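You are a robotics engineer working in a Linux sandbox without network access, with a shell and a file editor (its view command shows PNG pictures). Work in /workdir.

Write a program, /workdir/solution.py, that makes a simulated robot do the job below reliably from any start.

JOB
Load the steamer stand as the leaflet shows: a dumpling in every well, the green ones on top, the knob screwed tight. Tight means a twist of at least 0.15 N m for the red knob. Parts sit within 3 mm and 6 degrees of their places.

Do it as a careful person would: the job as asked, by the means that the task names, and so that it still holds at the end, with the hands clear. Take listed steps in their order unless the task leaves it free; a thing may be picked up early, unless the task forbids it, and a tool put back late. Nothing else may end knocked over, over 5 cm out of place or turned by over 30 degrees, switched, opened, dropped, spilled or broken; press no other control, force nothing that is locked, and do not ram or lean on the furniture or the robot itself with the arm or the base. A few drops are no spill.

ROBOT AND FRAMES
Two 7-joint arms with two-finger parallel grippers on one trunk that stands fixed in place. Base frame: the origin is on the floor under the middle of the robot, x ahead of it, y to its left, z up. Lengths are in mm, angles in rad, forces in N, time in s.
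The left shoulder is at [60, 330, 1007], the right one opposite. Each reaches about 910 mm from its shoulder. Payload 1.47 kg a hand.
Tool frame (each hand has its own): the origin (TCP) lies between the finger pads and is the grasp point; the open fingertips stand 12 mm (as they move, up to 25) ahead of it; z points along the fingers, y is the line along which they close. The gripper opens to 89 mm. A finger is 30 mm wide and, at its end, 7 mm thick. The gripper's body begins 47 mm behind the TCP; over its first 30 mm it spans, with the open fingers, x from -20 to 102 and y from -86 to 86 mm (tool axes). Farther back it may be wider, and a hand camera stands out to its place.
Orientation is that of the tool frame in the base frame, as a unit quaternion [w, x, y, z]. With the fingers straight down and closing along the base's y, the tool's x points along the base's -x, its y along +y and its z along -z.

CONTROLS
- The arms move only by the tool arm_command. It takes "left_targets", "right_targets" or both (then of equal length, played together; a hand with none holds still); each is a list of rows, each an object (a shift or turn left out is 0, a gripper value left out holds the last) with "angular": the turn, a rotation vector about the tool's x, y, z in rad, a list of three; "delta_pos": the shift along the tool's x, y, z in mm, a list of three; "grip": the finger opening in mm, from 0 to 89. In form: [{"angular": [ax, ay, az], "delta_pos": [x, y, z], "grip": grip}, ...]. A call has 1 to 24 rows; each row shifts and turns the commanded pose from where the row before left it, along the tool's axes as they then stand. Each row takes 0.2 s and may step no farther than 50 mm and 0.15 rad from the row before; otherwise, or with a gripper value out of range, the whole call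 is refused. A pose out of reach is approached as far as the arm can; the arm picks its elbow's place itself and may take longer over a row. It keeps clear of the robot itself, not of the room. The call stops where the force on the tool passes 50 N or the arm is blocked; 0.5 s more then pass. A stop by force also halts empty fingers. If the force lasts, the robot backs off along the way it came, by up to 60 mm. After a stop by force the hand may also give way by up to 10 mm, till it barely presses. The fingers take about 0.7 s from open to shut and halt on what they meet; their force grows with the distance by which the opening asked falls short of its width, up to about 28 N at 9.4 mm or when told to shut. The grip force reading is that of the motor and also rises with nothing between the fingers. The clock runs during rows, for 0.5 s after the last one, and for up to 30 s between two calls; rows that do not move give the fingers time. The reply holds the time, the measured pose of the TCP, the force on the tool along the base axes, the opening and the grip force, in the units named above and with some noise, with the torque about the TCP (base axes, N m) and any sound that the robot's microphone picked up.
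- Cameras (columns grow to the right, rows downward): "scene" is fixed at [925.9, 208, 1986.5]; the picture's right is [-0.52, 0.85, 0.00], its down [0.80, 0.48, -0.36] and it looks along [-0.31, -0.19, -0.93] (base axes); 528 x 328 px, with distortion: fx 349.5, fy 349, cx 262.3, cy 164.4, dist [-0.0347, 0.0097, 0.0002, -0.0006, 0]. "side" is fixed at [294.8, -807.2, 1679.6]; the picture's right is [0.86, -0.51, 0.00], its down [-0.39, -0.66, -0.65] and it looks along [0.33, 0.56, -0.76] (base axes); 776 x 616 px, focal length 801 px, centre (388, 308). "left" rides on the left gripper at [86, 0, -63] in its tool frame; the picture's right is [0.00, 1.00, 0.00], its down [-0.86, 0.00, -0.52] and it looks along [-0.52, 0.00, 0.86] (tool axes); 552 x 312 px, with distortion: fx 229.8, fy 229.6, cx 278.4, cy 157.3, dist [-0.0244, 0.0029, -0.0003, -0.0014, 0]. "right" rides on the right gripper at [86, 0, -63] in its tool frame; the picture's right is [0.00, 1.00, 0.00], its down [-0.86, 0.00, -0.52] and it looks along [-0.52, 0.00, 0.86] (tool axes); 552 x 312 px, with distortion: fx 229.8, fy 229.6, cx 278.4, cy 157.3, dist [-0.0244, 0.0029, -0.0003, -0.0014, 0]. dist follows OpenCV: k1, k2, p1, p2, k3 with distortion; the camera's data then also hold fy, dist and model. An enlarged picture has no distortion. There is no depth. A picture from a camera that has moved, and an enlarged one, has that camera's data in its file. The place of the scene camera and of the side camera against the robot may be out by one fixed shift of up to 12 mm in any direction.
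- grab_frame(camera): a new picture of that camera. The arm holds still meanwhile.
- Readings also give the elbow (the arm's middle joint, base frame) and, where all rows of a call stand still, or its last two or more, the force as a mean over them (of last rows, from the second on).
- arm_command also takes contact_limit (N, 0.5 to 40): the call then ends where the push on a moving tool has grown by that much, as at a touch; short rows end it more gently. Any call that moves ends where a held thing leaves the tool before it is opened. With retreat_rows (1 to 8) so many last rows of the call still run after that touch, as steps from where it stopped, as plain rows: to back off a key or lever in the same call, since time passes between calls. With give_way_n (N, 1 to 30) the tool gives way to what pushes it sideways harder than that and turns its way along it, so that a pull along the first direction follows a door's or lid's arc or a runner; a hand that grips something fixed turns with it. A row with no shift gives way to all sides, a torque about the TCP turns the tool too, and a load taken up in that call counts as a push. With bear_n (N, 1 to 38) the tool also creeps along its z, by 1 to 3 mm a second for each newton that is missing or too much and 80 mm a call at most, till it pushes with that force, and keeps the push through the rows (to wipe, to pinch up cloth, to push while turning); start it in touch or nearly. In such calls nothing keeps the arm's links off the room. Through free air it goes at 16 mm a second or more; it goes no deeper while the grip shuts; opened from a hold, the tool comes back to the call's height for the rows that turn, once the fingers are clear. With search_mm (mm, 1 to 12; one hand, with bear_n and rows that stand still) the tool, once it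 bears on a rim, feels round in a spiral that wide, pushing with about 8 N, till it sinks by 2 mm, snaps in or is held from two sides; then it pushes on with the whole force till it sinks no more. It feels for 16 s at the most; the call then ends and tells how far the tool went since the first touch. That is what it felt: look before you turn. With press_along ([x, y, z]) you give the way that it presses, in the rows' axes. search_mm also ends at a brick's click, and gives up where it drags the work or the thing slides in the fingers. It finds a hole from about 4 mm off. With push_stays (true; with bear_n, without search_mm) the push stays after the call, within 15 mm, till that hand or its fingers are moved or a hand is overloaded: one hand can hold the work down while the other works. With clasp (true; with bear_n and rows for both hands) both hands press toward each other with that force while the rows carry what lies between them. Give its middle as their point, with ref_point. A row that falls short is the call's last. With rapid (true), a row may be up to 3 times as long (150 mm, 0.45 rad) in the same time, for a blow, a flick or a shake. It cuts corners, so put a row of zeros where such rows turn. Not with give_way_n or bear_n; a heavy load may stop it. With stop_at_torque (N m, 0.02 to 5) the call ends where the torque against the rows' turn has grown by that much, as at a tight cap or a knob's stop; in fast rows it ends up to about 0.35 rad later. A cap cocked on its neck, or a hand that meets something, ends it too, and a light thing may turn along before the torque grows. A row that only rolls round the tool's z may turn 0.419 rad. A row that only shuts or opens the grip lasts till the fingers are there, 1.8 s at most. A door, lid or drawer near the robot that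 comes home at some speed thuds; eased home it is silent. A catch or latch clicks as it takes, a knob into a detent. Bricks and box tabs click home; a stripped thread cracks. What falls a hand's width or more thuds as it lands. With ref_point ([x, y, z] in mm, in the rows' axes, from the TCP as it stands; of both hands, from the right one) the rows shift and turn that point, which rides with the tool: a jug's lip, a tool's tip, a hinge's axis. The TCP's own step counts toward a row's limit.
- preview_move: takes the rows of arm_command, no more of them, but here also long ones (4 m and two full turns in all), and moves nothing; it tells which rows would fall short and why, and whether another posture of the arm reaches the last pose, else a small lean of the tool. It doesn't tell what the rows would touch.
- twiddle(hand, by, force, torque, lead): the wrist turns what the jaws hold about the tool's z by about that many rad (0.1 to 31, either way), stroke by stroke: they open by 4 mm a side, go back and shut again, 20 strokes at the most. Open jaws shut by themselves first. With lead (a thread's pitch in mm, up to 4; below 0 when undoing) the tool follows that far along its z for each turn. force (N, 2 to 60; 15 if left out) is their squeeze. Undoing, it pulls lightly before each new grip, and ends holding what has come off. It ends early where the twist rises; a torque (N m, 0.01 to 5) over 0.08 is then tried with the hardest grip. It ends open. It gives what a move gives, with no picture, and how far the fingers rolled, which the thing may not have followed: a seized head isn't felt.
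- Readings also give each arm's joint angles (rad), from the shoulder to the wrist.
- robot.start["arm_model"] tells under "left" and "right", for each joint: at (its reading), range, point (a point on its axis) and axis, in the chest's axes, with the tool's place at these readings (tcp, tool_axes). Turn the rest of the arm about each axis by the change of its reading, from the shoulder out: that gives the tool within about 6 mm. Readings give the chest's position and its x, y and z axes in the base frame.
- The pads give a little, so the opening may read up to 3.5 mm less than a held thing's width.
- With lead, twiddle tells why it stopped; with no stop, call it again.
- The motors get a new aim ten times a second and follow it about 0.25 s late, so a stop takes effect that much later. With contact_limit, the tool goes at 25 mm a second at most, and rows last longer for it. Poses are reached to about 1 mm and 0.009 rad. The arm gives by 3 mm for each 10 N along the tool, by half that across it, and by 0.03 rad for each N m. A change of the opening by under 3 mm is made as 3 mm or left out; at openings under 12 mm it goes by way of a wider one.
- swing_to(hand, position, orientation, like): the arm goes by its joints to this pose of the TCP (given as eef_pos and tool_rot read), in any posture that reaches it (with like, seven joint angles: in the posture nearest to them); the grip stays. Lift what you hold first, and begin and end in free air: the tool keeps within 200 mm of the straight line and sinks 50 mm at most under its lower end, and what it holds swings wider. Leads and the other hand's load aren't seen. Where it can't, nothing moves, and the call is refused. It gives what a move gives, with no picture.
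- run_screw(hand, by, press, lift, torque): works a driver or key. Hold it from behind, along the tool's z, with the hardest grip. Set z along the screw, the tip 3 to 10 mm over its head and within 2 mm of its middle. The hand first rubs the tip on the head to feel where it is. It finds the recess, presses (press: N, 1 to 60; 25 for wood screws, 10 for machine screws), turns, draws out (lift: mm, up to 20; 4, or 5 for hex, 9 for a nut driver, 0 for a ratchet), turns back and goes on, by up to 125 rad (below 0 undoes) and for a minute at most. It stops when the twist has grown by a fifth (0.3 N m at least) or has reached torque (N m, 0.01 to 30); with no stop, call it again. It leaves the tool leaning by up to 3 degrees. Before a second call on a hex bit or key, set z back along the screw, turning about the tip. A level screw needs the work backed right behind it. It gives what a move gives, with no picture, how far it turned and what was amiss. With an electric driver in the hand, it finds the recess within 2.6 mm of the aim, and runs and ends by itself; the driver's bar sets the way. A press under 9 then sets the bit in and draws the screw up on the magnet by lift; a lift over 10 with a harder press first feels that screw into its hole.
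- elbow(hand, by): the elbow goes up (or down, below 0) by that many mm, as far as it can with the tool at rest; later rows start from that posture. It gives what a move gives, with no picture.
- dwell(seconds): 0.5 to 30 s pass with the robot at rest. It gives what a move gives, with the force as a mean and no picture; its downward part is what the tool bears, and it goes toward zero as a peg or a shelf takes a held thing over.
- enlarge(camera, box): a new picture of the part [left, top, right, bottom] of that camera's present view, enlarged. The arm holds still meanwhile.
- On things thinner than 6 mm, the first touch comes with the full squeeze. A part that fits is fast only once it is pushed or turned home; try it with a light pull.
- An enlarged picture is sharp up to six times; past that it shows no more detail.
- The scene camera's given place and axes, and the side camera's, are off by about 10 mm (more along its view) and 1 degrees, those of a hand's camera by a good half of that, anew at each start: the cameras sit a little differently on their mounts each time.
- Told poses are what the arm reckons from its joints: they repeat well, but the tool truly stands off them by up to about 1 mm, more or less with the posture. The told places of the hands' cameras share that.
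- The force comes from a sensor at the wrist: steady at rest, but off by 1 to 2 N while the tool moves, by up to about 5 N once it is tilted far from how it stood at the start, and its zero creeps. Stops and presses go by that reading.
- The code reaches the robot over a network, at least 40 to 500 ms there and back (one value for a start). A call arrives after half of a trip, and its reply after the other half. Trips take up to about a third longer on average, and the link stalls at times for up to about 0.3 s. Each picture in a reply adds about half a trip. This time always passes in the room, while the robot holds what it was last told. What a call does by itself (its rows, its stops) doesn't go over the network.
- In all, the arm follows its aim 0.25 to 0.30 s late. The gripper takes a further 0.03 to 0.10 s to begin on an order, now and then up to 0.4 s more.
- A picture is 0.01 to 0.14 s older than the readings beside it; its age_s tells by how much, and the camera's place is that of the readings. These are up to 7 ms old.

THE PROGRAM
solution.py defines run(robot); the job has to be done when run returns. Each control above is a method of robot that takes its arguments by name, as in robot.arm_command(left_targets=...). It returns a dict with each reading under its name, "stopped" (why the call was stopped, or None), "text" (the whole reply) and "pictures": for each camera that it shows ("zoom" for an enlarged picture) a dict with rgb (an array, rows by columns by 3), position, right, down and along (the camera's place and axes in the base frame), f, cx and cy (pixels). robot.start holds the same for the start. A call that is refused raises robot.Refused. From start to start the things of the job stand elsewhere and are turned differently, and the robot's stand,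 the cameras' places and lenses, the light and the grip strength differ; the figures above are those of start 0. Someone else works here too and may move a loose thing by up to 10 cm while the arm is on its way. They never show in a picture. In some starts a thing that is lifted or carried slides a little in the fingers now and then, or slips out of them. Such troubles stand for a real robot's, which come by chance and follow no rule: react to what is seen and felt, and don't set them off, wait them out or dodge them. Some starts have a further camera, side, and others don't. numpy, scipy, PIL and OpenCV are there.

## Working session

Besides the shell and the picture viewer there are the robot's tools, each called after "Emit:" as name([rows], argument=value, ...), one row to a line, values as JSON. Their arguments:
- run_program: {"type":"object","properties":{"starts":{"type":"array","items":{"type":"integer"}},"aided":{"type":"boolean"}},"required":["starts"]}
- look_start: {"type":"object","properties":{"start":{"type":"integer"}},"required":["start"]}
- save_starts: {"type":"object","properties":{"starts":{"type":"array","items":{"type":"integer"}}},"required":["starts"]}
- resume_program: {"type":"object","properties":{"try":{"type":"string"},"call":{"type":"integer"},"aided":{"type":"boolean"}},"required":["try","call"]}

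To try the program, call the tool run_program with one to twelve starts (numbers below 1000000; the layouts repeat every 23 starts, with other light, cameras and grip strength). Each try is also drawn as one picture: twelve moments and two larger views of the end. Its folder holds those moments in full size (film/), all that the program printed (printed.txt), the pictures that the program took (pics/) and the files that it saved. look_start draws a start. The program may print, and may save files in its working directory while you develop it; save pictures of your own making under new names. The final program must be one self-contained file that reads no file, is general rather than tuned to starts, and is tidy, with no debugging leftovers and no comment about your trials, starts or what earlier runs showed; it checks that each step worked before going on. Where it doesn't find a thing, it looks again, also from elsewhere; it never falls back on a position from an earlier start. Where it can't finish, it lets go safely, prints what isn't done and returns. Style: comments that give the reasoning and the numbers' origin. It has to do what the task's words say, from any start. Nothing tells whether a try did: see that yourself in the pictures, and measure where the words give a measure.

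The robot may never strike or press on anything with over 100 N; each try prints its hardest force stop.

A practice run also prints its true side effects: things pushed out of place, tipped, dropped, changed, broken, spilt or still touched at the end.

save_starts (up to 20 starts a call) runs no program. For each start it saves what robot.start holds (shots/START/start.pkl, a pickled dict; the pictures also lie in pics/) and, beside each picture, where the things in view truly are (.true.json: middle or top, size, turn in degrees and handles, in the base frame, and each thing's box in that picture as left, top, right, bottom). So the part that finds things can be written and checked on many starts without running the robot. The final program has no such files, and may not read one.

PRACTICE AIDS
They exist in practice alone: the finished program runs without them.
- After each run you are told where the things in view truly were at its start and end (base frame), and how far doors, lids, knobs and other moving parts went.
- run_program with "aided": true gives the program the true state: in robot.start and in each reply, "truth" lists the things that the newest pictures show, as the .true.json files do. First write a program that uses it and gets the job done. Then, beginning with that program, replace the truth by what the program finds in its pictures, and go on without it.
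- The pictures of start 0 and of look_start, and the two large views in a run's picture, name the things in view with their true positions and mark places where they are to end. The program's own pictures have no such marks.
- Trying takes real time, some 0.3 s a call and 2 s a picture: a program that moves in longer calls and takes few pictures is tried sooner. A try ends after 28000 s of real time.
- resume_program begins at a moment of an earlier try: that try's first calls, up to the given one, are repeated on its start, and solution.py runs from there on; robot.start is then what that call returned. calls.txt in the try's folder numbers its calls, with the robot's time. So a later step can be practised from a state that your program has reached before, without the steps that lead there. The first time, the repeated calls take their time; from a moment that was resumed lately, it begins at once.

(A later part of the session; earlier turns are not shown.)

```bash
cd /workdir && wc -l src/*.py && sed -n 1,420p src/g_job.py
```

```text
   110 src/a_basics.py
   253 src/b_arm.py
   192 src/c_camera.py
   308 src/d_shapes.py
   245 src/e_scene.py
   251 src/f_plan.py
   734 src/g_job.py
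  2093 total
# ----------------------------------------------------------------------------------------------
# The job
# ----------------------------------------------------------------------------------------------
LEAFLET = [SHORT, PLATE, *[WHEAT] * 4, LONG, PLATE, *[WHEAT] * 4, LONG, PLATE, *[GREEN] * 4, SHORT, KNOB]
TWIST = 0.2            # N m: midway between the 0.15 asked for and the 0.25 at which the loaded stand turns along
TURNS = np.arange(0, 360, 15)
WHOLE, CLEAR = [0, 0, 552, 312], [140, 40, 416, 196]      # a hand camera's view, and the part free of fingers
SCAN = [(151, (100, 300, 500)), (15, (600, 400, 200, 0)), (-131, (100, 300, 500))]     # that part lies 58 mm ahead


def apart(a, b):
    """Level distance."""
    return np.linalg.norm((a - b)[..., :2], axis=-1)


class Job:
    def __init__(self, robot):
        self.robot = robot
        self.arms = [Arm(robot, "left"), Arm(robot, "right")]
        self.table = Table()
        self.loose = []            # the parts that are still to be put on
        self.phantoms = []         # parts that a close look did not bear out: moved since, or flour or print
        self.stand = None
        self.load = []             # the parts on the stand, in order
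        self.stale = True          # whether things may lie otherwise than is known
        self.plan = None           # the last plan on which a part was picked up
        self.rng = np.random.default_rng(0)

    # ---- the state of the stand ----
    @property
    def tier(self):
        """The topmost plate on the stand."""
        return next((thing for thing in self.load[::-1] if thing.kind is PLATE), None)

    def wanted(self, kind):
        return LEAFLET[len(self.load):].count(kind)

    def seat(self, kind):
        """A part of this kind as it would sit next on the rod.  The leaflet has the wells on the diagonals."""
        height = sum(HUB if t.kind is PLATE else t.kind.height for t in self.load if t.kind not in DUMPLINGS)
        yaw = bearing(self.tier.frame[:, 0]) if self.tier else 45.0
        return standing(kind, self.stand.centre, BOARD_Z + FOOT.height + height, yaw)

    def empty_wells(self):
        filled = [t.centre for t in self.load if t.kind in DUMPLINGS and t.centre[2] > self.tier.centre[2]]
        return [well for well in self.tier.place(WELLS) if all(apart(well, centre) > 20 for centre in filled)]

    def shift_stand(self, point, yaw=0.0):
        R = turn(UP, yaw)
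        shift = (point - R @ self.stand.centre) * [1, 1, 0]
        self.stand, *self.load = (thing.carried(shift, R) for thing in (self.stand, *self.load))

    def room(self, without=None):
        return Room(self.table, [thing for thing in (self.stand, *self.load, *self.loose) if thing is not without])

    # ---- getting about ----
    def park(self, arm):
        self.climb(arm)
        arm.retire()

    def make_way(self, arm):
        """Before an arm sets out: the other one steps aside, and a posture that has flipped over is undone."""
        self.park(self.arms[arm is self.arms[0]])
        if arm.flipped:
            self.park(arm)

    def climb(self, arm):
        """Up to where the hand passes over the rod."""
        if arm.p[2] < ROD_TOP + 45:
            self.travel(arm, arm.tucked(np.r_[min(arm.p[0], self.stand.centre[0] + 60), arm.p[1], 1010], arm.R), arm.R)

    def travel(self, arm, p, R, opening=None):
        """To a pose by a way that clears all that is known to stand about."""
        gap = arm.gap if opening is None else opening
        if gap < arm.gap - 3:
            arm.grip(opening)
        room, step = self.room(), 49
        legs = room.route(arm, p, R, arm.boxes(gap))
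        if arm.held:
            legs, step = room.kept_low(arm, legs, arm.boxes(gap)), 30
        for leg in legs:
            last = leg is legs[-1]
            if last or np.linalg.norm(leg[0][-1] - arm.p) > 1 or not np.allclose(leg[1][-1], arm.R, atol=0.01):
                arm.follow(*leg, step=step, rest=2 * last, grip=opening if leg is not legs[0] else None)
            if leg is legs[1]:
                arm.lift_elbow()

    def overhead(self, arm, x, y, slant=0.0):
        """The camera 340 mm over this place on the board: the fingers then clear the rod by 45 mm."""
        arm.fly(*arm.camera.pose_for(np.array([x, y, BOARD_Z + 340]), 0, 180, slant))

    # ---- looking round ----
    def get_bearings(self):
        """Calibrate the cameras and find the board."""
        views = []
        for arm in self.arms:
            arm.retire()
        for arm in self.arms:
            for x, y in (740, 260), (620, 260), (700, 120), (700, 420):
                self.overhead(arm, x, arm.side * y)
                if arm.camera.calibrate():
                    break
            self.overhead(arm, 620, arm.side * 260)
            views.append(arm.camera.shoot(WHOLE))
            measure_tint(arm.camera, views[-1:])
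            self.park(arm)
        self.table.find_board(views)

    def scan(self, rows, slant=0.0):
        """Overlapping close views, each 230 mm by 408, and wide ones of what stands behind the board.

        Rows give the camera's places from the board's middle.  Later scans are offset, to see other sides."""
        views, wide = [], []
        middle = self.table.middle + [0, 0 if self.stand is None else self.rng.uniform(-40, 40)]
        for arm in self.arms:
            self.make_way(arm)
            self.climb(arm)
            arm.grip(89)
            for x, ys in rows:
                for y in ys:       # any nearer, and the wrist would meet the trunk
                    self.overhead(arm, max(middle[0] + x, 440), middle[1] + arm.side * y, slant)
                    views.append(arm.camera.shoot(CLEAR))
                    if x > Table.HALF[0]:
                        wide.append(arm.camera.shoot(WHOLE))
            if not slant:
                measure_tint(arm.camera, [view for view in views if view.camera is arm.camera and view.C[0] > 500])
            self.park(arm)
        return views, wide

    def survey(self):
        """Find the stand, the loose parts and the furniture anew."""
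        views, wide = self.scan(SCAN)
        if self.stand is None:
            self.table.find_board(views + wide)
        plates = self.table.find_plates(views)
        self.find_stand(views, plates)
        found = plates + self.table.find_parts(views, self.tier)
        # A part that has rolled under the rim of a bowl shows only at a slant.
        if any(sum(t.kind is kind and t.match > 0.65 for t in self.sift(found)) < self.wanted(kind) for kind in SMALL):
            views += self.scan([(70, (400, 200, 0))], -8)[0]
            found = plates + self.table.find_parts(views, self.tier)
        self.loose = list(self.sift(found))
        dbg('survey', self.stand.centre, len(views), [(k.name[:5], [round(float(t.match), 2) for t in self.loose if t.kind is k]) for k in (*SMALL, PLATE)])  #DBG
        self.table.find_furniture(views + wide, [self.stand, *self.loose])

    def sift(self, found):
        """The loose ones among these parts, with what is known of them from before."""
        for thing in found:
            at_its_place = lambda things, reach: [
                t for t in things if t.kind is thing.kind and np.linalg.norm(t.centre - thing.centre) < reach]
            if known := at_its_place(self.loose, 5):
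                yield known[0]
            elif not at_its_place(self.load, 12):
                # At the outset a part well inside the board stands; one at its edge, or a new one, may have tumbled.
                sure = not self.loose + self.load and tilt_of(thing.axis) < 10 and self.table.inset(thing.centre) > 9
                yield replace(thing, sure=thing.sure or sure and thing.match > 0.7,
                              match=thing.match - 0.3 * len(at_its_place(self.phantoms, 15)))

    def find_stand(self, views, plates):
        tier = self.tier
        for disc_fit, near in self.table.discs(views, *((PLATE, tier.bottom(), [tier.centre]) if tier else (FOOT, BOARD_Z))):
            if disc_fit.match > 0.3 and self.table.inset(disc_fit.centre) > 0 and all(
                    apart(disc_fit.centre, plate.centre) > 70 for plate in plates):
                self.stand = self.stand or standing(FOOT, disc_fit.centre, BOARD_Z)
                self.shift_stand(disc_fit.centre)
                if tier:
                    fits = [fit_vents(near, replace(self.tier, frame=tier.frame @ turn(UP, yaw)), (3, 3, 0.5, 0.5, 20))
                            for yaw in (0, 15, -15, 30, -30, 45)]
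                    fit = max(fits, key=lambda fit: fit.match)
                    self.shift_stand(disc_fit.centre, wrap(bearing(fit.frame[:, 0]) - bearing(tier.frame[:, 0]), 90))
                return
        raise Lost("the stand is not to be seen")

    def snap(self, arm, point, radius):
        """A close view of a point, without what the rod and the parts hide there."""
        view = arm.camera.shoot_at(point, radius)
        rod = lathe([(5.5, BOARD_Z), (5.5, ROD_TOP + 1)]) + self.stand.centre * [1, 1, 0]
        depth = (rod - view.C) @ unit(point - view.C)
        view.cover(rod[(depth > 10) & (depth < np.linalg.norm(point - view.C) - 12)])
        for thing in self.load + self.loose:
            if thing.kind is not PLATE and 40 < (thing.centre - view.C) @ unit(point - view.C) < np.linalg.norm(point - view.C) - 25:
                view.cover(thing.place(thing.kind.shell))
        LOG.append(('cover', view.n, cv2.imencode('.png', view.covered.astype(np.uint8))[1]))  #DBG
        return view

    def swap(self, old, new):
        self.loose[self.loose.index(old)] = new
        return new

    def strike_off(self, thing):
        self.loose.remove(thing)
        self.phantoms.append(thing)
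        raise Lost(f"a {thing.kind.name} is not where it was")

    def look_round(self, thing, slants):
        """Close views of a thing from ever other sides, at the first of these slants where there is room."""
        room, options = self.room(thing), []
        for arm in self.arms:
            for rank, slant in enumerate(slants):
                for distance in 170, 220, 280:
                    ps, Rs = arm.camera.pose_for(thing.centre, distance, TURNS, slant)
                    marks = room.rate(arm, ps, Rs, 60, np.tile(-UP, (len(ps), 1)), 12, 5)
                    marks += 0.3 * self.rng.random(len(ps)) - rank - distance / 100 - apart(arm.shoulder, thing.centre) / 300
                    options += [(mark - 8 * room.hidden(thing, p + R @ arm.camera.place), arm, p, R)
                                for p, R, mark in zip(ps, Rs, marks) if mark > -np.inf]
        if not options:
            raise Trouble(f"there is no room to look at the {thing.kind.name}")
        while options:
            _, arm, p, R = options.pop(np.argmax([option[0] for option in options]))
            self.make_way(arm)
            self.travel(arm, p, R, 60)
            yield self.snap(arm, thing.centre, max(thing.kind.radius + 18, 34))
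            sight = R @ CAMERA_AXES[:, 2]
            options = [(mark - 5 * (sight @ Q @ CAMERA_AXES[:, 2]) ** 2 - (other is not arm), other, q, Q)
                       for mark, other, q, Q in options]

    def on_tier(self, thing):
        return self.tier is not None and apart(thing.centre, self.tier.centre) < PLATE.radius and thing.centre[2] > self.tier.centre[2]

    def inspect(self, thing):
        """Find out which way up a part lies."""
        floors = self.table.floors(thing.centre)
        if self.on_tier(thing):
            floors = [self.tier.place(WELLS[0])[2]]
        elif apart(thing.centre, self.stand.centre) < FOOT.radius:
            floors = [BOARD_Z + FOOT.height]
        if thing.kind in DUMPLINGS:      # its flat base shows only from low down
            views, fit = [], replace(thing, match=0.0)
            for view in islice(self.look_round(thing, (72, 62, 45, 25)), 4):
                views.append(view)
                fit, lead = dumpling_pose(views, thing)
                dbg('     lead', round(lead, 2), round(tilt_of(fit.axis)), round(bearing(fit.axis)), round(fit.match, 2))  #DBG
                if lead > 0.08:
                    break
        else:
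            views = list(islice(self.look_round(thing, (45, 60, 25)), 2))
            fit = best_pose(views, thing.kind, thing.centre, floors, 0.9)
        lift = min((floor - fit.bottom() for floor in floors), key=abs)      # the floors are known better than that
        fit.centre = fit.centre + UP * lift * (abs(lift) < 4)
        dbg('  inspect', thing.kind.name, fit.centre, 'tilt', round(tilt_of(fit.axis)), round(bearing(fit.axis)), 'match', round(fit.match, 2), round(coloured_share(views, fit), 2), off(fit)); LOG.append(('fit', 'inspect', [v.n for v in views], pack(fit), pack(thing), floors, true(fit)))  #DBG
        if fit.match < 0.4 or coloured_share(views, fit) < 0.25:
            self.strike_off(thing)
        return self.swap(thing, replace(thing, centre=fit.centre, frame=fit.frame, sure=True))

    def strays(self):
        """The parts that lie loose on the top plate."""
        return [thing for kind in SMALL for thing in self.stock(kind) if self.on_tier(thing)]

    def adopt(self, kind):
        """Whether a dumpling that was left or dropped on the top plate proves to sit in a well, as it should."""
        for thing in [t for t in self.strays() if t.kind is kind and kind in DUMPLINGS]:
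            thing = thing if thing.sure else self.inspect(thing)
            # The collar leaves it 2 mm of play; one that rides on the collar is at least 5 mm off.
            if tilt_of(thing.axis) < 10 and min(apart(well, thing.centre) for well in self.empty_wells()) < 3.5:
                self.loose.remove(thing)
                self.load.append(thing)
                return True
        return False

    # ---- choosing ----
    def final_goals(self, kind):
        seat = self.seat(kind)
        frames = [(frame, 0, 0) for frame in turn(UP, TURNS)]
        if kind in DUMPLINGS:      # the farthest well first: it has the fewest ways to be reached
            well = max(self.empty_wells(), key=lambda well: min(apart(well, arm.shoulder) for arm in self.arms))
            # Where the hand can't get past the rod, the dumpling may lean towards the robot and drop the last bit.
            poses = [(np.eye(3), 0, 0), (np.eye(3), 4, 1.5)] + [
                (turn(heading(pivot), 10), drop, 1 + drop / 4) for pivot in (225, 270, 315) for drop in (3, 7)]
            frames = [(lean @ frame, drop, cost) for lean, drop, cost in poses for frame in turn(UP, np.arange(0, 360, 10))]
            return Goals([(well + UP * kind.height / 2, 0)], frames, BACK, True)
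        if kind is KNOB:
            frames += [(turn(heading(270), 2) @ frame, 0, 2) for frame in turn(UP, TURNS)]      # 8 mm more reach
            return Goals([(standing(kind, seat.centre, ROD_TOP - 10).centre, 0)], frames, 20, True)
        if kind is PLATE:
            frames = [(seat.frame @ turn(UP, yaw), 0, 0) for yaw in range(45, 360, 90)]
        drops = (0,) if kind is PLATE else (2, 8, 14, 20)      # a spacer may slide the last bit by itself
        return Goals([(seat.centre + UP * drop, drop / 10) for drop in drops], frames, ROD_TOP + 15 - seat.bottom(), True)

    def spare_goals(self, thing, anyhow):
        """Free places on the board, where a part is set down to be taken again in a better way."""
        kind = thing.kind
        points = Table.GRID[::6, ::6].reshape(-1, 2)
        points = points[self.table.inset(points) > kind.radius + 18]
        others = [t for t in (self.stand, *self.loose) if t is not thing]
        free = np.min([apart(points, t.centre[:2]) - t.kind.radius - 12 * (t is self.stand) for t in others], 0) - kind.radius
        far = np.max([apart(points, arm.shoulder[:2]) for arm in self.arms], 0)
        costs = np.where(free > 12, np.maximum(60 - free, 0) / 20 + np.maximum(far - 630, 0) / 25, np.inf)
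        places = []
        while len(places) < 4 and costs.min() < np.inf:
            i = costs.argmin()
            places.append((np.r_[points[i], BOARD_Z], costs[i]))
            costs[apart(points, points[i]) < 45] = np.inf
        # A dumpling rights itself from up to 45 degrees, and has another rest at 71.
        tilts = {0: 0, 28: 0.8} if kind in DUMPLINGS else {0: 0}
        if tilt_of(thing.axis) > 110:      # too far to be turned upright in one move
            tilts |= {71: 2.5, 85: 3.5} if kind in DUMPLINGS else {90: 3}
        if anyhow:                         # as it lies, only out of its corner
            tilts.setdefault(round(tilt_of(thing.axis)), 4)
        frames = []
        for tilt, cost in tilts.items():
            for frame in (turn(UP, TURNS)[:, None] @ turn((0, 1, 0), sorted({tilt, -tilt}))).reshape(-1, 3, 3):
                lift = -Thing(kind, np.zeros(3), frame).bottom()
                frames += [(frame, lift + drop, cost + drop / 3) for drop in ((0, 4) if kind in DUMPLINGS else (0,))]
        return Goals(places, frames, LOW, False)

    def best_plan(self, thing, goals, least, room=None):
        room = room or self.room(thing)
        plans = [plan_move(arm, thing, room, goals, least, self.rng) for arm in self.arms]
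        return max(filter(None, plans), key=lambda plan: plan.mark - 0.5 * plan.arm.parked, default=None)

    def stock(self, kind):
        """As many loose parts of a kind as are still wanted, the surest first."""
        return sorted((t for t in self.loose if t.kind is kind), key=lambda t: -t.match - t.sure)[:self.wanted(kind)]

    def choose(self, kind):
        """A plan for the next part.  Straight to the stand if there is room, else by way of the board."""
        things = self.stock(kind)
        if not things:
            raise Lost(f"no {kind.name} is to be seen")
        # The nearest first, which makes room round the stand.
        things.sort(key=lambda t: (t.misses, not t.sure, apart(t.centre, self.stand.centre)))
        for least in CLEARANCES:
            for final in True, False:
                for i, thing in enumerate(things):
                    ready = [t for t in things if t.sure and tilt_of(t.axis) < 10]
                    if not final and any(t.moves > 1 for t in ready) and least > CLEARANCES[-1]:
                        break        # one stands in the open already, so it is the goal that is tight
                    if not thing.sure:
                        if ready and final:
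                            continue
                        thing = things[i] = self.inspect(thing)
                    # Only a dumpling that has been seen to stand goes into a well.
                    if final and kind in DUMPLINGS and tilt_of(thing.axis) > 10:
                        continue
                    goals = self.final_goals(kind) if final else self.spare_goals(thing, least <= 2 and not thing.moves)
                    if plan := self.best_plan(thing, goals, least):
                        return plan
        raise Trouble(f"no {kind.name} can be reached")

    def fetch(self, thing):
        """A plan to bring a part to a free place on the board, or None."""
        thing = thing if thing.sure else self.inspect(thing)
        plans = (self.best_plan(thing, self.spare_goals(thing, least <= 2), least) for least in CLEARANCES)
        return next(filter(None, plans), None)

    def clear_tier(self):
        """A plan to take off what has fallen on the top plate, or None if nothing has."""
        strays = self.strays()
        plan = next(filter(None, map(self.fetch, strays)), None)
        if strays and not plan:
            raise Trouble(f"a {strays[0].kind.name} has fallen on the plate, where it can't be reached")
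        return plan

    def forestall(self):
        """A plan to fetch a part that the loaded stand would put out of reach, or None if there is no such part."""
        tower = Room(self.table, [self.stand] + [standing(PLATE, self.stand.centre, z) for z in np.arange(800, ROD_TOP - 17, 23)])
        for thing in (t for kind in SMALL for t in self.stock(kind)):
            if not thing.moves and thing.misses < 2 and apart(thing.centre, self.stand.centre + [150, 0, 0]) < 230:
                thing = thing if thing.sure or self.table.inset(thing.centre) > 0 else self.inspect(thing)
                if not self.best_plan(thing, self.spare_goals(thing, True), 2, tower) and (plan := self.fetch(thing)):
                    return plan
        return None

    # ---- handling ----
    def pick(self, plan):
        arm, thing, (p, R) = plan.arm, plan.thing, plan.pick
        kind, grip = thing.kind, plan.hold.grip
        self.plan, arm.jaws = plan, grip
        self.make_way(arm)
        self.travel(arm, p - BACK * plan.way, R, grip.opening)
        view = self.snap(arm, thing.centre, kind.radius + 14)
        if kind is PLATE:
            fit = fit_vents([view], thing, (5, 5, 1, 2, 5))
            found = fit.match >= 8
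        else:
            fit = fit_part(view, thing, 6)
            found = fit.match > 0.3       # a neighbour may hide a third of it
        dbg('  hover', fit.centre - thing.centre, round(fit.match, 2), off(fit)); LOG.append(('fit', 'hover', [view.n], pack(fit)))  #DBG
        if not found:
            self.strike_off(thing)
        shift = fit.centre - thing.centre
        thing = self.swap(thing, replace(fit, match=thing.match, misses=thing.misses + 1))
        p, arm.way_out = p + shift, arm.p + shift
        if self.room(thing).clearance(arm, p[None], R[None], hand_boxes(grip.opening))[0] < -2:
            raise Trouble(f"no room for the fingers at the {kind.name}")
        arm.follow([arm.way_out, p - 30 * plan.way], [R, R], step=25, rest=1)
        arm.settle()
        if not arm.creep(p):
            if np.linalg.norm(arm.at - p) > 2:
                thing.sure = kind is PLATE
                raise Lost(f"the fingers met something on the way to the {kind.name}")
            arm.line(arm.at - plan.way, rest=1)
        arm.grip(grip.closed)
        dbg('  grip', arm.gap, arm.squeeze, 'err', arm.at - p)  #DBG
        arm.held = thing.seen_from(arm.at, arm.at_R)
        if kind is not PLATE:      # the pads centre it, and square it up
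            axis = unit(arm.held.axis * ([0, 1, 0] if plan.hold.endwise else [1, 0, 1]))
            flip = kind in SPACERS and (plan.R @ axis) @ plan.goal.axis < 0
            arm.held = replace(arm.held, centre=arm.held.centre * [1, 0, 1], frame=swing(-axis if flip else axis))
        if not arm.grips():
            arm.held = None
            raise Lost(f"the fingers missed the {kind.name}")
        self.loose.remove(thing)
        arm.way_out = p - (BACK if kind is PLATE else LOW) * plan.way       # a plate's far edge droops by 20 mm
        self.withdraw(arm, step=12)

    def withdraw(self, arm, step=25):
        if arm.way_out is not None:
            arm.line(arm.way_out, step=step, rest=2)
            arm.way_out = None

    @staticmethod
    def view_held(arm):
        held = arm.see_held()
        # Against flour a dumpling may not stand out; where it lands is checked in any case.
        if held is None and not (arm.held.kind in DUMPLINGS and arm.grips()):
            raise Trouble(f"the {arm.held.kind.name} is not in the fingers as it should be")
        arm.held = held or arm.held

    @staticmethod
```

```bash
cd /workdir && sed -n 421,900p src/g_job.py
```

```text
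    def aim(arm, goal, R):
        """The tool pose near orientation R that puts the held part at the goal."""
        held = arm.held
        pivot = np.cross(R @ held.axis, goal.axis)
        if held.kind not in DUMPLINGS or np.linalg.norm(pivot) > 0.2:       # a dumpling settles by itself
            R = Rotation.from_rotvec(pivot).as_matrix() @ R
        if held.kind is PLATE:     # its goal's frame is that of the grasp, between two wells
            R = turn(UP, wrap(bearing(goal.frame[:, 0]) + 45 - bearing(R @ held.frame[:, 0]), 90)) @ R
        return goal.centre - R @ held.centre, R

    def lower(self, arm, goal, R, rise=LOW):
        """From above the goal, set the held part down, let go and draw back."""
        p, R = self.aim(arm, goal, R)
        arm.way_out = np.r_[p[:2], arm.p[2]]
        if self.room().clearance(arm, p[None], R[None], hand_boxes(arm.jaws.opening))[0] < -1:
            raise Trouble(f"no room for the fingers to set the {goal.kind.name} down")
        arm.follow([arm.way_out, p + 16 * UP], [R, R], step=20, rest=1)
        arm.settle()
        if not arm.creep(p + 0.7 * UP, step=2) and arm.at[2] > p[2] + 7:
            raise Trouble(f"something is in the way of the {goal.kind.name}")
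        dbg('  lowered', arm.at - p, arm.force)  #DBG
        arm.grip(arm.jaws.opening)
        arm.held, arm.way_out = None, p + rise * UP
        self.withdraw(arm)

    def set_aside(self, plan):
        arm, goal = plan.arm, plan.goal
        self.travel(arm, self.aim(arm, goal, plan.R)[0] + LOW * UP, plan.R)
        self.view_held(arm)
        self.lower(arm, goal, plan.R)
        # It settles as it likes, so it is looked at again.  A plate's goal has the frame of the grasp.
        self.loose.append(Thing(goal.kind, goal.centre, goal.frame @ turn(UP, 45), match=1.0,
                                sure=goal.kind is PLATE, moves=plan.thing.moves + 1))

    def fill_well(self, plan):
        arm, goal = plan.arm, plan.goal
        p = self.aim(arm, goal, plan.R)[0]
        self.travel(arm, self.room().gate(arm, p + LOW * UP, plan.R, arm.boxes(arm.gap)), plan.R)
        for height in LOW, BACK:
            arm.line(p + height * UP, step=25, rest=2)
            view = self.snap(arm, self.tier.centre, PLATE.radius)
            plate = fit_vents([view], self.tier, (4, 4, 0.3, 0.3, 3), 8)
            dbg('  vents', height, plate.match)  #DBG
            if plate.match >= 4:
                break
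        else:        # the rod may hide the last free well
            plate = fit_outline([view], self.tier, (4, 4, 0.3, 0.3), (6, 4, 2), 1.2)
        self.view_held(arm)
        well = min(plate.place(WELLS), key=lambda well: apart(well, goal.centre))
        dbg('  well', well, (well - goal.centre)[:2], plate.match); LOG.append(('fit', 'well', [view.n], pack(plate)))  #DBG
        if plate.match < 0.35:
            raise Lost("the well is not where it was")
        self.lower(arm, replace(goal, centre=np.r_[well[:2], goal.centre[2]]), plan.R, BACK)
        goal = standing(goal.kind, well, well[2])
        view = self.snap(arm, goal.centre, 32)
        fit = fit_part(view, goal, 4)
        dbg('  placed', fit.centre - goal.centre, round(fit.match, 2), off(fit)); LOG.append(('fit', 'placed', [view.n], pack(fit)))  #DBG
        if fit.match < 0.5 or apart(fit.centre, goal.centre) > 2.8:
            self.loose.append(replace(goal, match=1.0))
            raise Trouble(f"the {goal.kind.name} may not sit in the middle of its well")
        self.load.append(replace(fit, frame=np.eye(3)))

    def view_rod(self, arm, R):
        """Find the rod's tip with the hand in its working orientation, so that the arm's errors cancel."""
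        tip = np.r_[self.stand.centre[:2], ROD_TOP]
        rim = self.tier or self.stand
        # 18 degrees off the tool's axis, the camera sees past the fingers and what they hold.
        p = tip - R @ [37, 0, 88]
        back = unit(R[:, 0] * [1, 1, 0])      # a hand that leans far has to draw back to see the foot too
        while arm.camera.sight(rim.centre, p, R)[1][1] < 15:
            p = p + 10 * back
        self.travel(arm, arm.tucked(p, R, 10), R)
        view = self.snap(arm, rim.centre, rim.kind.radius + 15)
        fit = fit_outline([view], rim, (10, 10, 0.3, 0.3), (12, 8, 4, 2), 1.2)
        dbg('  rim', fit.centre - rim.centre, round(fit.match, 2), off(fit)); LOG.append(('fit', 'rim', [view.n], pack(fit)))  #DBG
        if fit.match < 0.25:
            raise Lost("the stand is not where it was")
        guess = standing(ROD, fit.centre, ROD_TOP - ROD.height)
        p = np.r_[fit.centre[:2], ROD_TOP] - R @ [37, 0, 88]
        if arm.held.kind is PLATE and arm.slack(p, R) < 10:       # drawn in, it would hide the tip
            p = p - 40 * R[:, 0]
        if np.linalg.norm(arm.p - (p := arm.tucked(p, R, 10))) > 8:
            self.travel(arm, p, R)
        view = arm.camera.shoot_at(guess.centre, 22)
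        # Short searches from many places: a long one would be drawn to a spacer's stronger edge.
        fit = max((fit_outline([view], guess.carried(shift, np.eye(3)), (2, 2, 0.2, 0.2), (1.2, 0.8), 0.4)
                   for shift in (np.zeros(3), *ring(1.5, 6), *ring(3, 12))), key=lambda fit: fit.match)
        dbg('  rod', fit.centre - guess.centre, round(fit.match, 2), fit.centre); LOG.append(('fit', 'rod', [view.n], pack(fit)))  #DBG
        self.shift_stand((fit if fit.match > 0.6 else guess).centre)

    def thread(self, plan):
        """Put the held part over the rod's tip and lead it down."""
        arm, kind = plan.arm, plan.goal.kind
        self.view_rod(arm, plan.R)
        self.view_held(arm)
        goal = replace(plan.goal, centre=np.r_[self.stand.centre[:2], plan.goal.centre[2]])
        p, R = self.aim(arm, goal, plan.R)
        touch = p + UP * (ROD_TOP - goal.bottom())          # the tool's place where the part meets the tip
        self.travel(arm, touch + UP * (10 if kind is KNOB else 15), R)
        arm.way_out = arm.p
        if kind is KNOB:
            self.enter(arm, touch)
            return self.screw(arm, plan.R)
        try:
            miss = self.enter(arm, touch)
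            arm.way_out = arm.way_out + miss
            if arm.creep(p + miss + 8 * UP, step=5, limit=6):
                arm.creep(p + miss + UP, step=2)
        except Slipped:
            dbg('  slipped at the rod')  #DBG
            pass      # it may well have slid down the rod by itself
        dbg('  down', arm.at - p, arm.force)  #DBG
        arm.grip(arm.jaws.opening)
        arm.held = None
        self.load.append(self.seat(kind))
        arm.line(arm.p + UP * min(BACK, arm.way_out[2] - arm.p[2]), step=20, rest=2)
        self.check_seat(arm)

    def enter(self, arm, touch):
        """Feel for the rod's tip.  Returns how far aside it was."""
        miss = push = np.zeros(3)
        # The tip's chamfer pushes the bore towards the rod.  Where that doesn't tell, the search goes in rings.
        for tries, spot in enumerate([miss, *ring(1.5, 6), *ring(3, 9)]):
            miss = miss + 0.8 * unit(push) if tries % 4 and np.linalg.norm(push) > 0.8 else spot
            arm.line(touch + miss + 5 * UP, step=10, rest=2)
            arm.settle()
            free = arm.force
            entered = arm.creep(touch + miss - 11 * UP, step=1.3, limit=4.5)
            push = (arm.force - free) * [1, 1, 0]
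            if arm.held.kind is KNOB:                   # its thread begins 5 mm up its bore
                entered = arm.at[2] < touch[2] - 3
            elif entered and arm.held.kind is PLATE:      # a plate gives way in the fingers rather than be felt
                held = arm.held
                self.view_held(arm)
                entered, arm.held = held.centre[2] - arm.held.centre[2] < 4, held
            dbg('  enter', miss[:2], entered, arm.at - touch, arm.force, push[:2])  #DBG
            if entered:
                return miss
            arm.line(touch + miss + 5 * UP, step=10)
        raise Trouble(f"the {arm.held.kind.name} does not go over the rod")

    def check_seat(self, arm):
        """See that the last part is down on the one before: as the hand leaves it, else from round about."""
        seat = self.load[-1]
        views = [arm.camera.shoot_at(seat.centre, seat.kind.radius + 18)]
        self.withdraw(arm)
        for again in False, True:
            views = list(islice(self.look_round(seat, (45, 25, 60)), 2)) if again else views
            if seat.kind is PLATE:
                fit = fit_vents(views, seat, (2, 2, 5, 3, 10))
            else:
                fit = fit_outline(views, seat, (0.7, 0.7, 5, 0.3))
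            found = fit.match >= (8 if seat.kind is PLATE else 0.5)
            dbg('  seated', fit.centre - seat.centre, round(fit.match, 2), 'tilt', round(tilt_of(fit.axis), 1), 'yaw', round(bearing(fit.frame[:, 0]), 1), off(fit)); LOG.append(('fit', 'seated', [v.n for v in views], pack(fit)))  #DBG
            if found and abs(fit.centre[2] - seat.centre[2]) < 4:      # 3 mm allowed, and 1 for the measurement
                if seat.kind is PLATE:
                    self.load[-1] = standing(PLATE, fit.centre, seat.bottom(), bearing(fit.frame[:, 0]))
                return
        self.load.pop()
        if found:
            raise Failure(f"the {seat.kind.name} is on the rod, but not down in its place")
        raise Lost(f"the {seat.kind.name} is not on the rod")

    def screw(self, arm, R):
        """Turn the knob till the wrist feels the twist that is asked for."""
        knob = arm.held.carried(arm.at, arm.at_R)
        centred = knob.centre - R[:, 2] * arm.held.centre[2]
        home = centred + UP * (self.seat(KNOB).centre - knob.centre)
        touch = home + 13 * UP; dbg('  knob on', arm.at - touch, arm.force)  #DBG
        arm.held = None
        # It may have slid in the fingers, so they take it anew: the wrist has to turn about the rod.
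        arm.grip(arm.jaws.opening)
        arm.line(centred, R, step=5, rest=1)
        arm.settle()
        for _ in range(6):
            reply = arm.read(self.robot.twiddle(hand=arm.name, by=25, force=15, torque=TWIST, lead=1.25))
            dbg('  twiddle', reply["stopped"], arm.at - touch, arm.gap, [l for l in reply["text"].split('\n') if not l.startswith(('left_', 'right_', 'chest'))])  #DBG
            arm.p, arm.R = arm.at, arm.at_R
            if tight := "rose to the torque asked for" in str(reply["stopped"]):
                break
            if arm.gap < KNOB.radius:
                raise Lost("the knob came off the rod")
            if arm.creep(home + 3 * UP):        # the open hand keeps up with the sinking knob
                arm.settle()
        self.load.append(self.seat(KNOB))
        self.check_seat(arm)
        if not tight:
            raise Failure("the knob is screwed down, but the wrist has not felt it come tight")

    def attempt(self, kind):
        """One move towards the leaflet's next step: it may only bring the part to a better place."""
        arm = next((arm for arm in self.arms if arm.held), None)
        if arm:
            self.make_way(arm)
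            plan = (redirect(self.plan, self.room(), self.final_goals(kind)) if self.plan.final else None) or redirect(
                self.plan, self.room(), self.spare_goals(self.plan.thing, True))
            if plan is None:
                raise Trouble(f"there is no place for the {arm.held.kind.name}")
        elif self.adopt(kind):
            return
        else:
            t0 = time.time()  #DBG
            # With the first plate on, the stand is still low and there is room on the board.
            plan = self.clear_tier() or len(self.load) == 2 and self.forestall() or self.choose(kind)
            dbg(len(self.load) + 1, plan.thing.kind.name, plan.arm.name, plan.thing.centre.round(), 'tilt', round(tilt_of(plan.thing.axis)), 'pitch', 'end' if plan.hold.endwise else plan.hold.pitch, np.round(plan.hold.spot, 1), ('final', round(plan.goal.centre[2], 1), round(tilt_of(plan.goal.axis))) if plan.final else ('aside', plan.goal.centre.round(), round(tilt_of(plan.goal.axis))), 'mark', round(plan.mark, 1), 'clock', plan.arm.clock, 'plan', round(time.time() - t0, 1))  #DBG
            self.pick(plan)
        if not plan.final:
            self.set_aside(plan)
        elif kind in DUMPLINGS:
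            self.fill_well(plan)
        else:
            self.thread(plan)

    def recover(self):
        """Draw the hands back from whatever went wrong, and look again if things may have moved."""
        for arm in self.arms:
            if arm.held is None and arm.way_out is not None:
                arm.grip(max(arm.opening, arm.jaws.opening))
            self.withdraw(arm)
            if arm.held and not arm.grips():
                arm.held, self.stale = None, True
        if self.stand is None:
            self.get_bearings()
        if self.stale and any(arm.held for arm in self.arms):
            self.seek_stand()
        elif self.stale:
            self.survey()
        self.stale = False

    def seek_stand(self):
        """While one hand is full, the other looks where the stand has got to."""
        arm = next(arm for arm in self.arms if arm.held is None)
        self.make_way(arm)
        self.climb(arm)
        arm.grip(89)
        views = []
        for x, y in (60, 90), (60, -90), (-60, -90), (-60, 90):
            self.overhead(arm, max(self.table.middle[0] + x - 58, 440), self.stand.centre[1] + y)
            views.append(arm.camera.shoot(CLEAR))
        self.find_stand(views, [thing for thing in self.loose if thing.kind is PLATE])
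        self.park(arm)

    def work(self):
        if restore(self): self.stale = False  #DBG
        attempts = [0] * len(LEAFLET)
        while len(self.load) < len(LEAFLET):
            step = len(self.load)
            attempts[step] += 1
            if attempts[step] > 14:
                raise Failure(f"the {LEAFLET[step].name} could not be put on")
            try:
                self.recover()
                dump(self)  #DBG
                self.attempt(LEAFLET[step])
            except (Trouble, self.robot.Refused) as trouble:
                print(f"Step {step + 1}: {trouble}.")
                dbg(f"!!! Step {step + 1}: {trouble}.")  #DBG
                if isinstance(trouble, Lost):
                    self.stale = True
                    attempts[step] += 1

    def put_down(self, arm):
        """Get rid of a part that is still in hand: on a free place, or else where it was taken from."""
        self.withdraw(arm)
        if arm.held:
            plan = redirect(self.plan, self.room(), self.spare_goals(self.plan.thing, True))
            goal, R = (plan.goal, plan.R) if plan else (self.plan.thing, self.plan.pick[1])
            self.travel(arm, self.aim(arm, goal, R)[0] + LOW * UP, R)
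            self.lower(arm, goal, R)

    def wind_up(self):
        """Leave with empty hands, well away from the work."""
        for arm in sorted(self.arms, key=lambda arm: arm.parked) if self.stand else []:
            for step in self.put_down, self.park:
                try:
                    step(arm)
                except (Trouble, self.robot.Refused) as trouble:
                    print(f"While clearing the {arm.name} hand away: {trouble}.")


def pack(t): return t and dict(t.__dict__, kind=t.kind.name)  #DBG
def unpack(d): return d and Thing(**dict(d, kind={k.name: k for k in (*SMALL, PLATE, FOOT, ROD)}[d['kind']]))  #DBG
def dump(j): LOG.append(('state', dict(table=j.table.__dict__, loose=[pack(t) for t in j.loose], load=[pack(t) for t in j.load], stand=pack(j.stand), clock=max(a.clock for a in j.arms), arms=[({k: v for k, v in a.__dict__.items() if k not in ('robot', 'camera', 'held', 'jaws')}, {k: v for k, v in a.camera.__dict__.items() if k not in ('arm', 'lens')}, {k: v for k, v in a.camera.lens.items() if k != 'rgb'}, pack(a.held)) for a in j.arms])))  #DBG
def restore(j, d=None):  #DBG
    d = d or globals().get('RESUME')  #DBG
    if not d: return False  #DBG
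    j.table.__dict__.update(d['table']); j.loose, j.load, j.stand = [unpack(t) for t in d['loose']], [unpack(t) for t in d['load']], unpack(d['stand'])  #DBG
    for a, (A, C, lens, held) in zip(j.arms, d['arms']): a.__dict__.update(A); a.camera.__dict__.update(C); a.camera.lens = lens; a.held = unpack(held)  #DBG
    return True  #DBG
def true(t):  #DBG
    T = next((e[1] for e in LOG[:-5:-1] if e[0] == 'truth'), None)  #DBG
    if not T: return None  #DBG
    b = min(T, key=lambda b: np.linalg.norm((t.centre - b['centre'])[:2]) + .3 * abs(t.centre[2] - b['centre'][2]) + 50 * (b['name'].split()[-1] != t.kind.name.split()[-1]))  #DBG
    return b if np.linalg.norm((t.centre - b['centre'])[:2]) < 25 else None  #DBG
def off(t):  #DBG
    b = true(t)  #DBG
    return f"<{t.centre - b['centre']} {b['tilt']} {b['yaw']}>" if b else ''  #DBG
def run(robot):
    if robot.start['clock'] > 0:  #DBG
        globals()['RESUME'] = pickle.load(open('/workdir/tmp/state.pkl', 'rb')); robot.start = pickle.load(open('/workdir/shots/0/start.pkl', 'rb'))  #DBG
    job = Job(robot)
    try:
        job.work()
        print("The stand is loaded and its knob is tight.")
    except Failure as failure:
        print(f"Not finished: {failure}.")
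        print(f"Still to go on: {', '.join(kind.name for kind in LEAFLET[len(job.load):]) or 'nothing'}.")
    finally:
        job.wind_up()
def run(robot, inner=run):  #DBG
    t0 = time.time()  #DBG
    try: inner(robot)  #DBG
    except Exception: traceback.print_exc(file=__import__('sys').stdout)  #DBG
    pickle.dump(LOG, open('log.pkl', 'wb')); print('real', round(time.time() - t0))  #DBG
```

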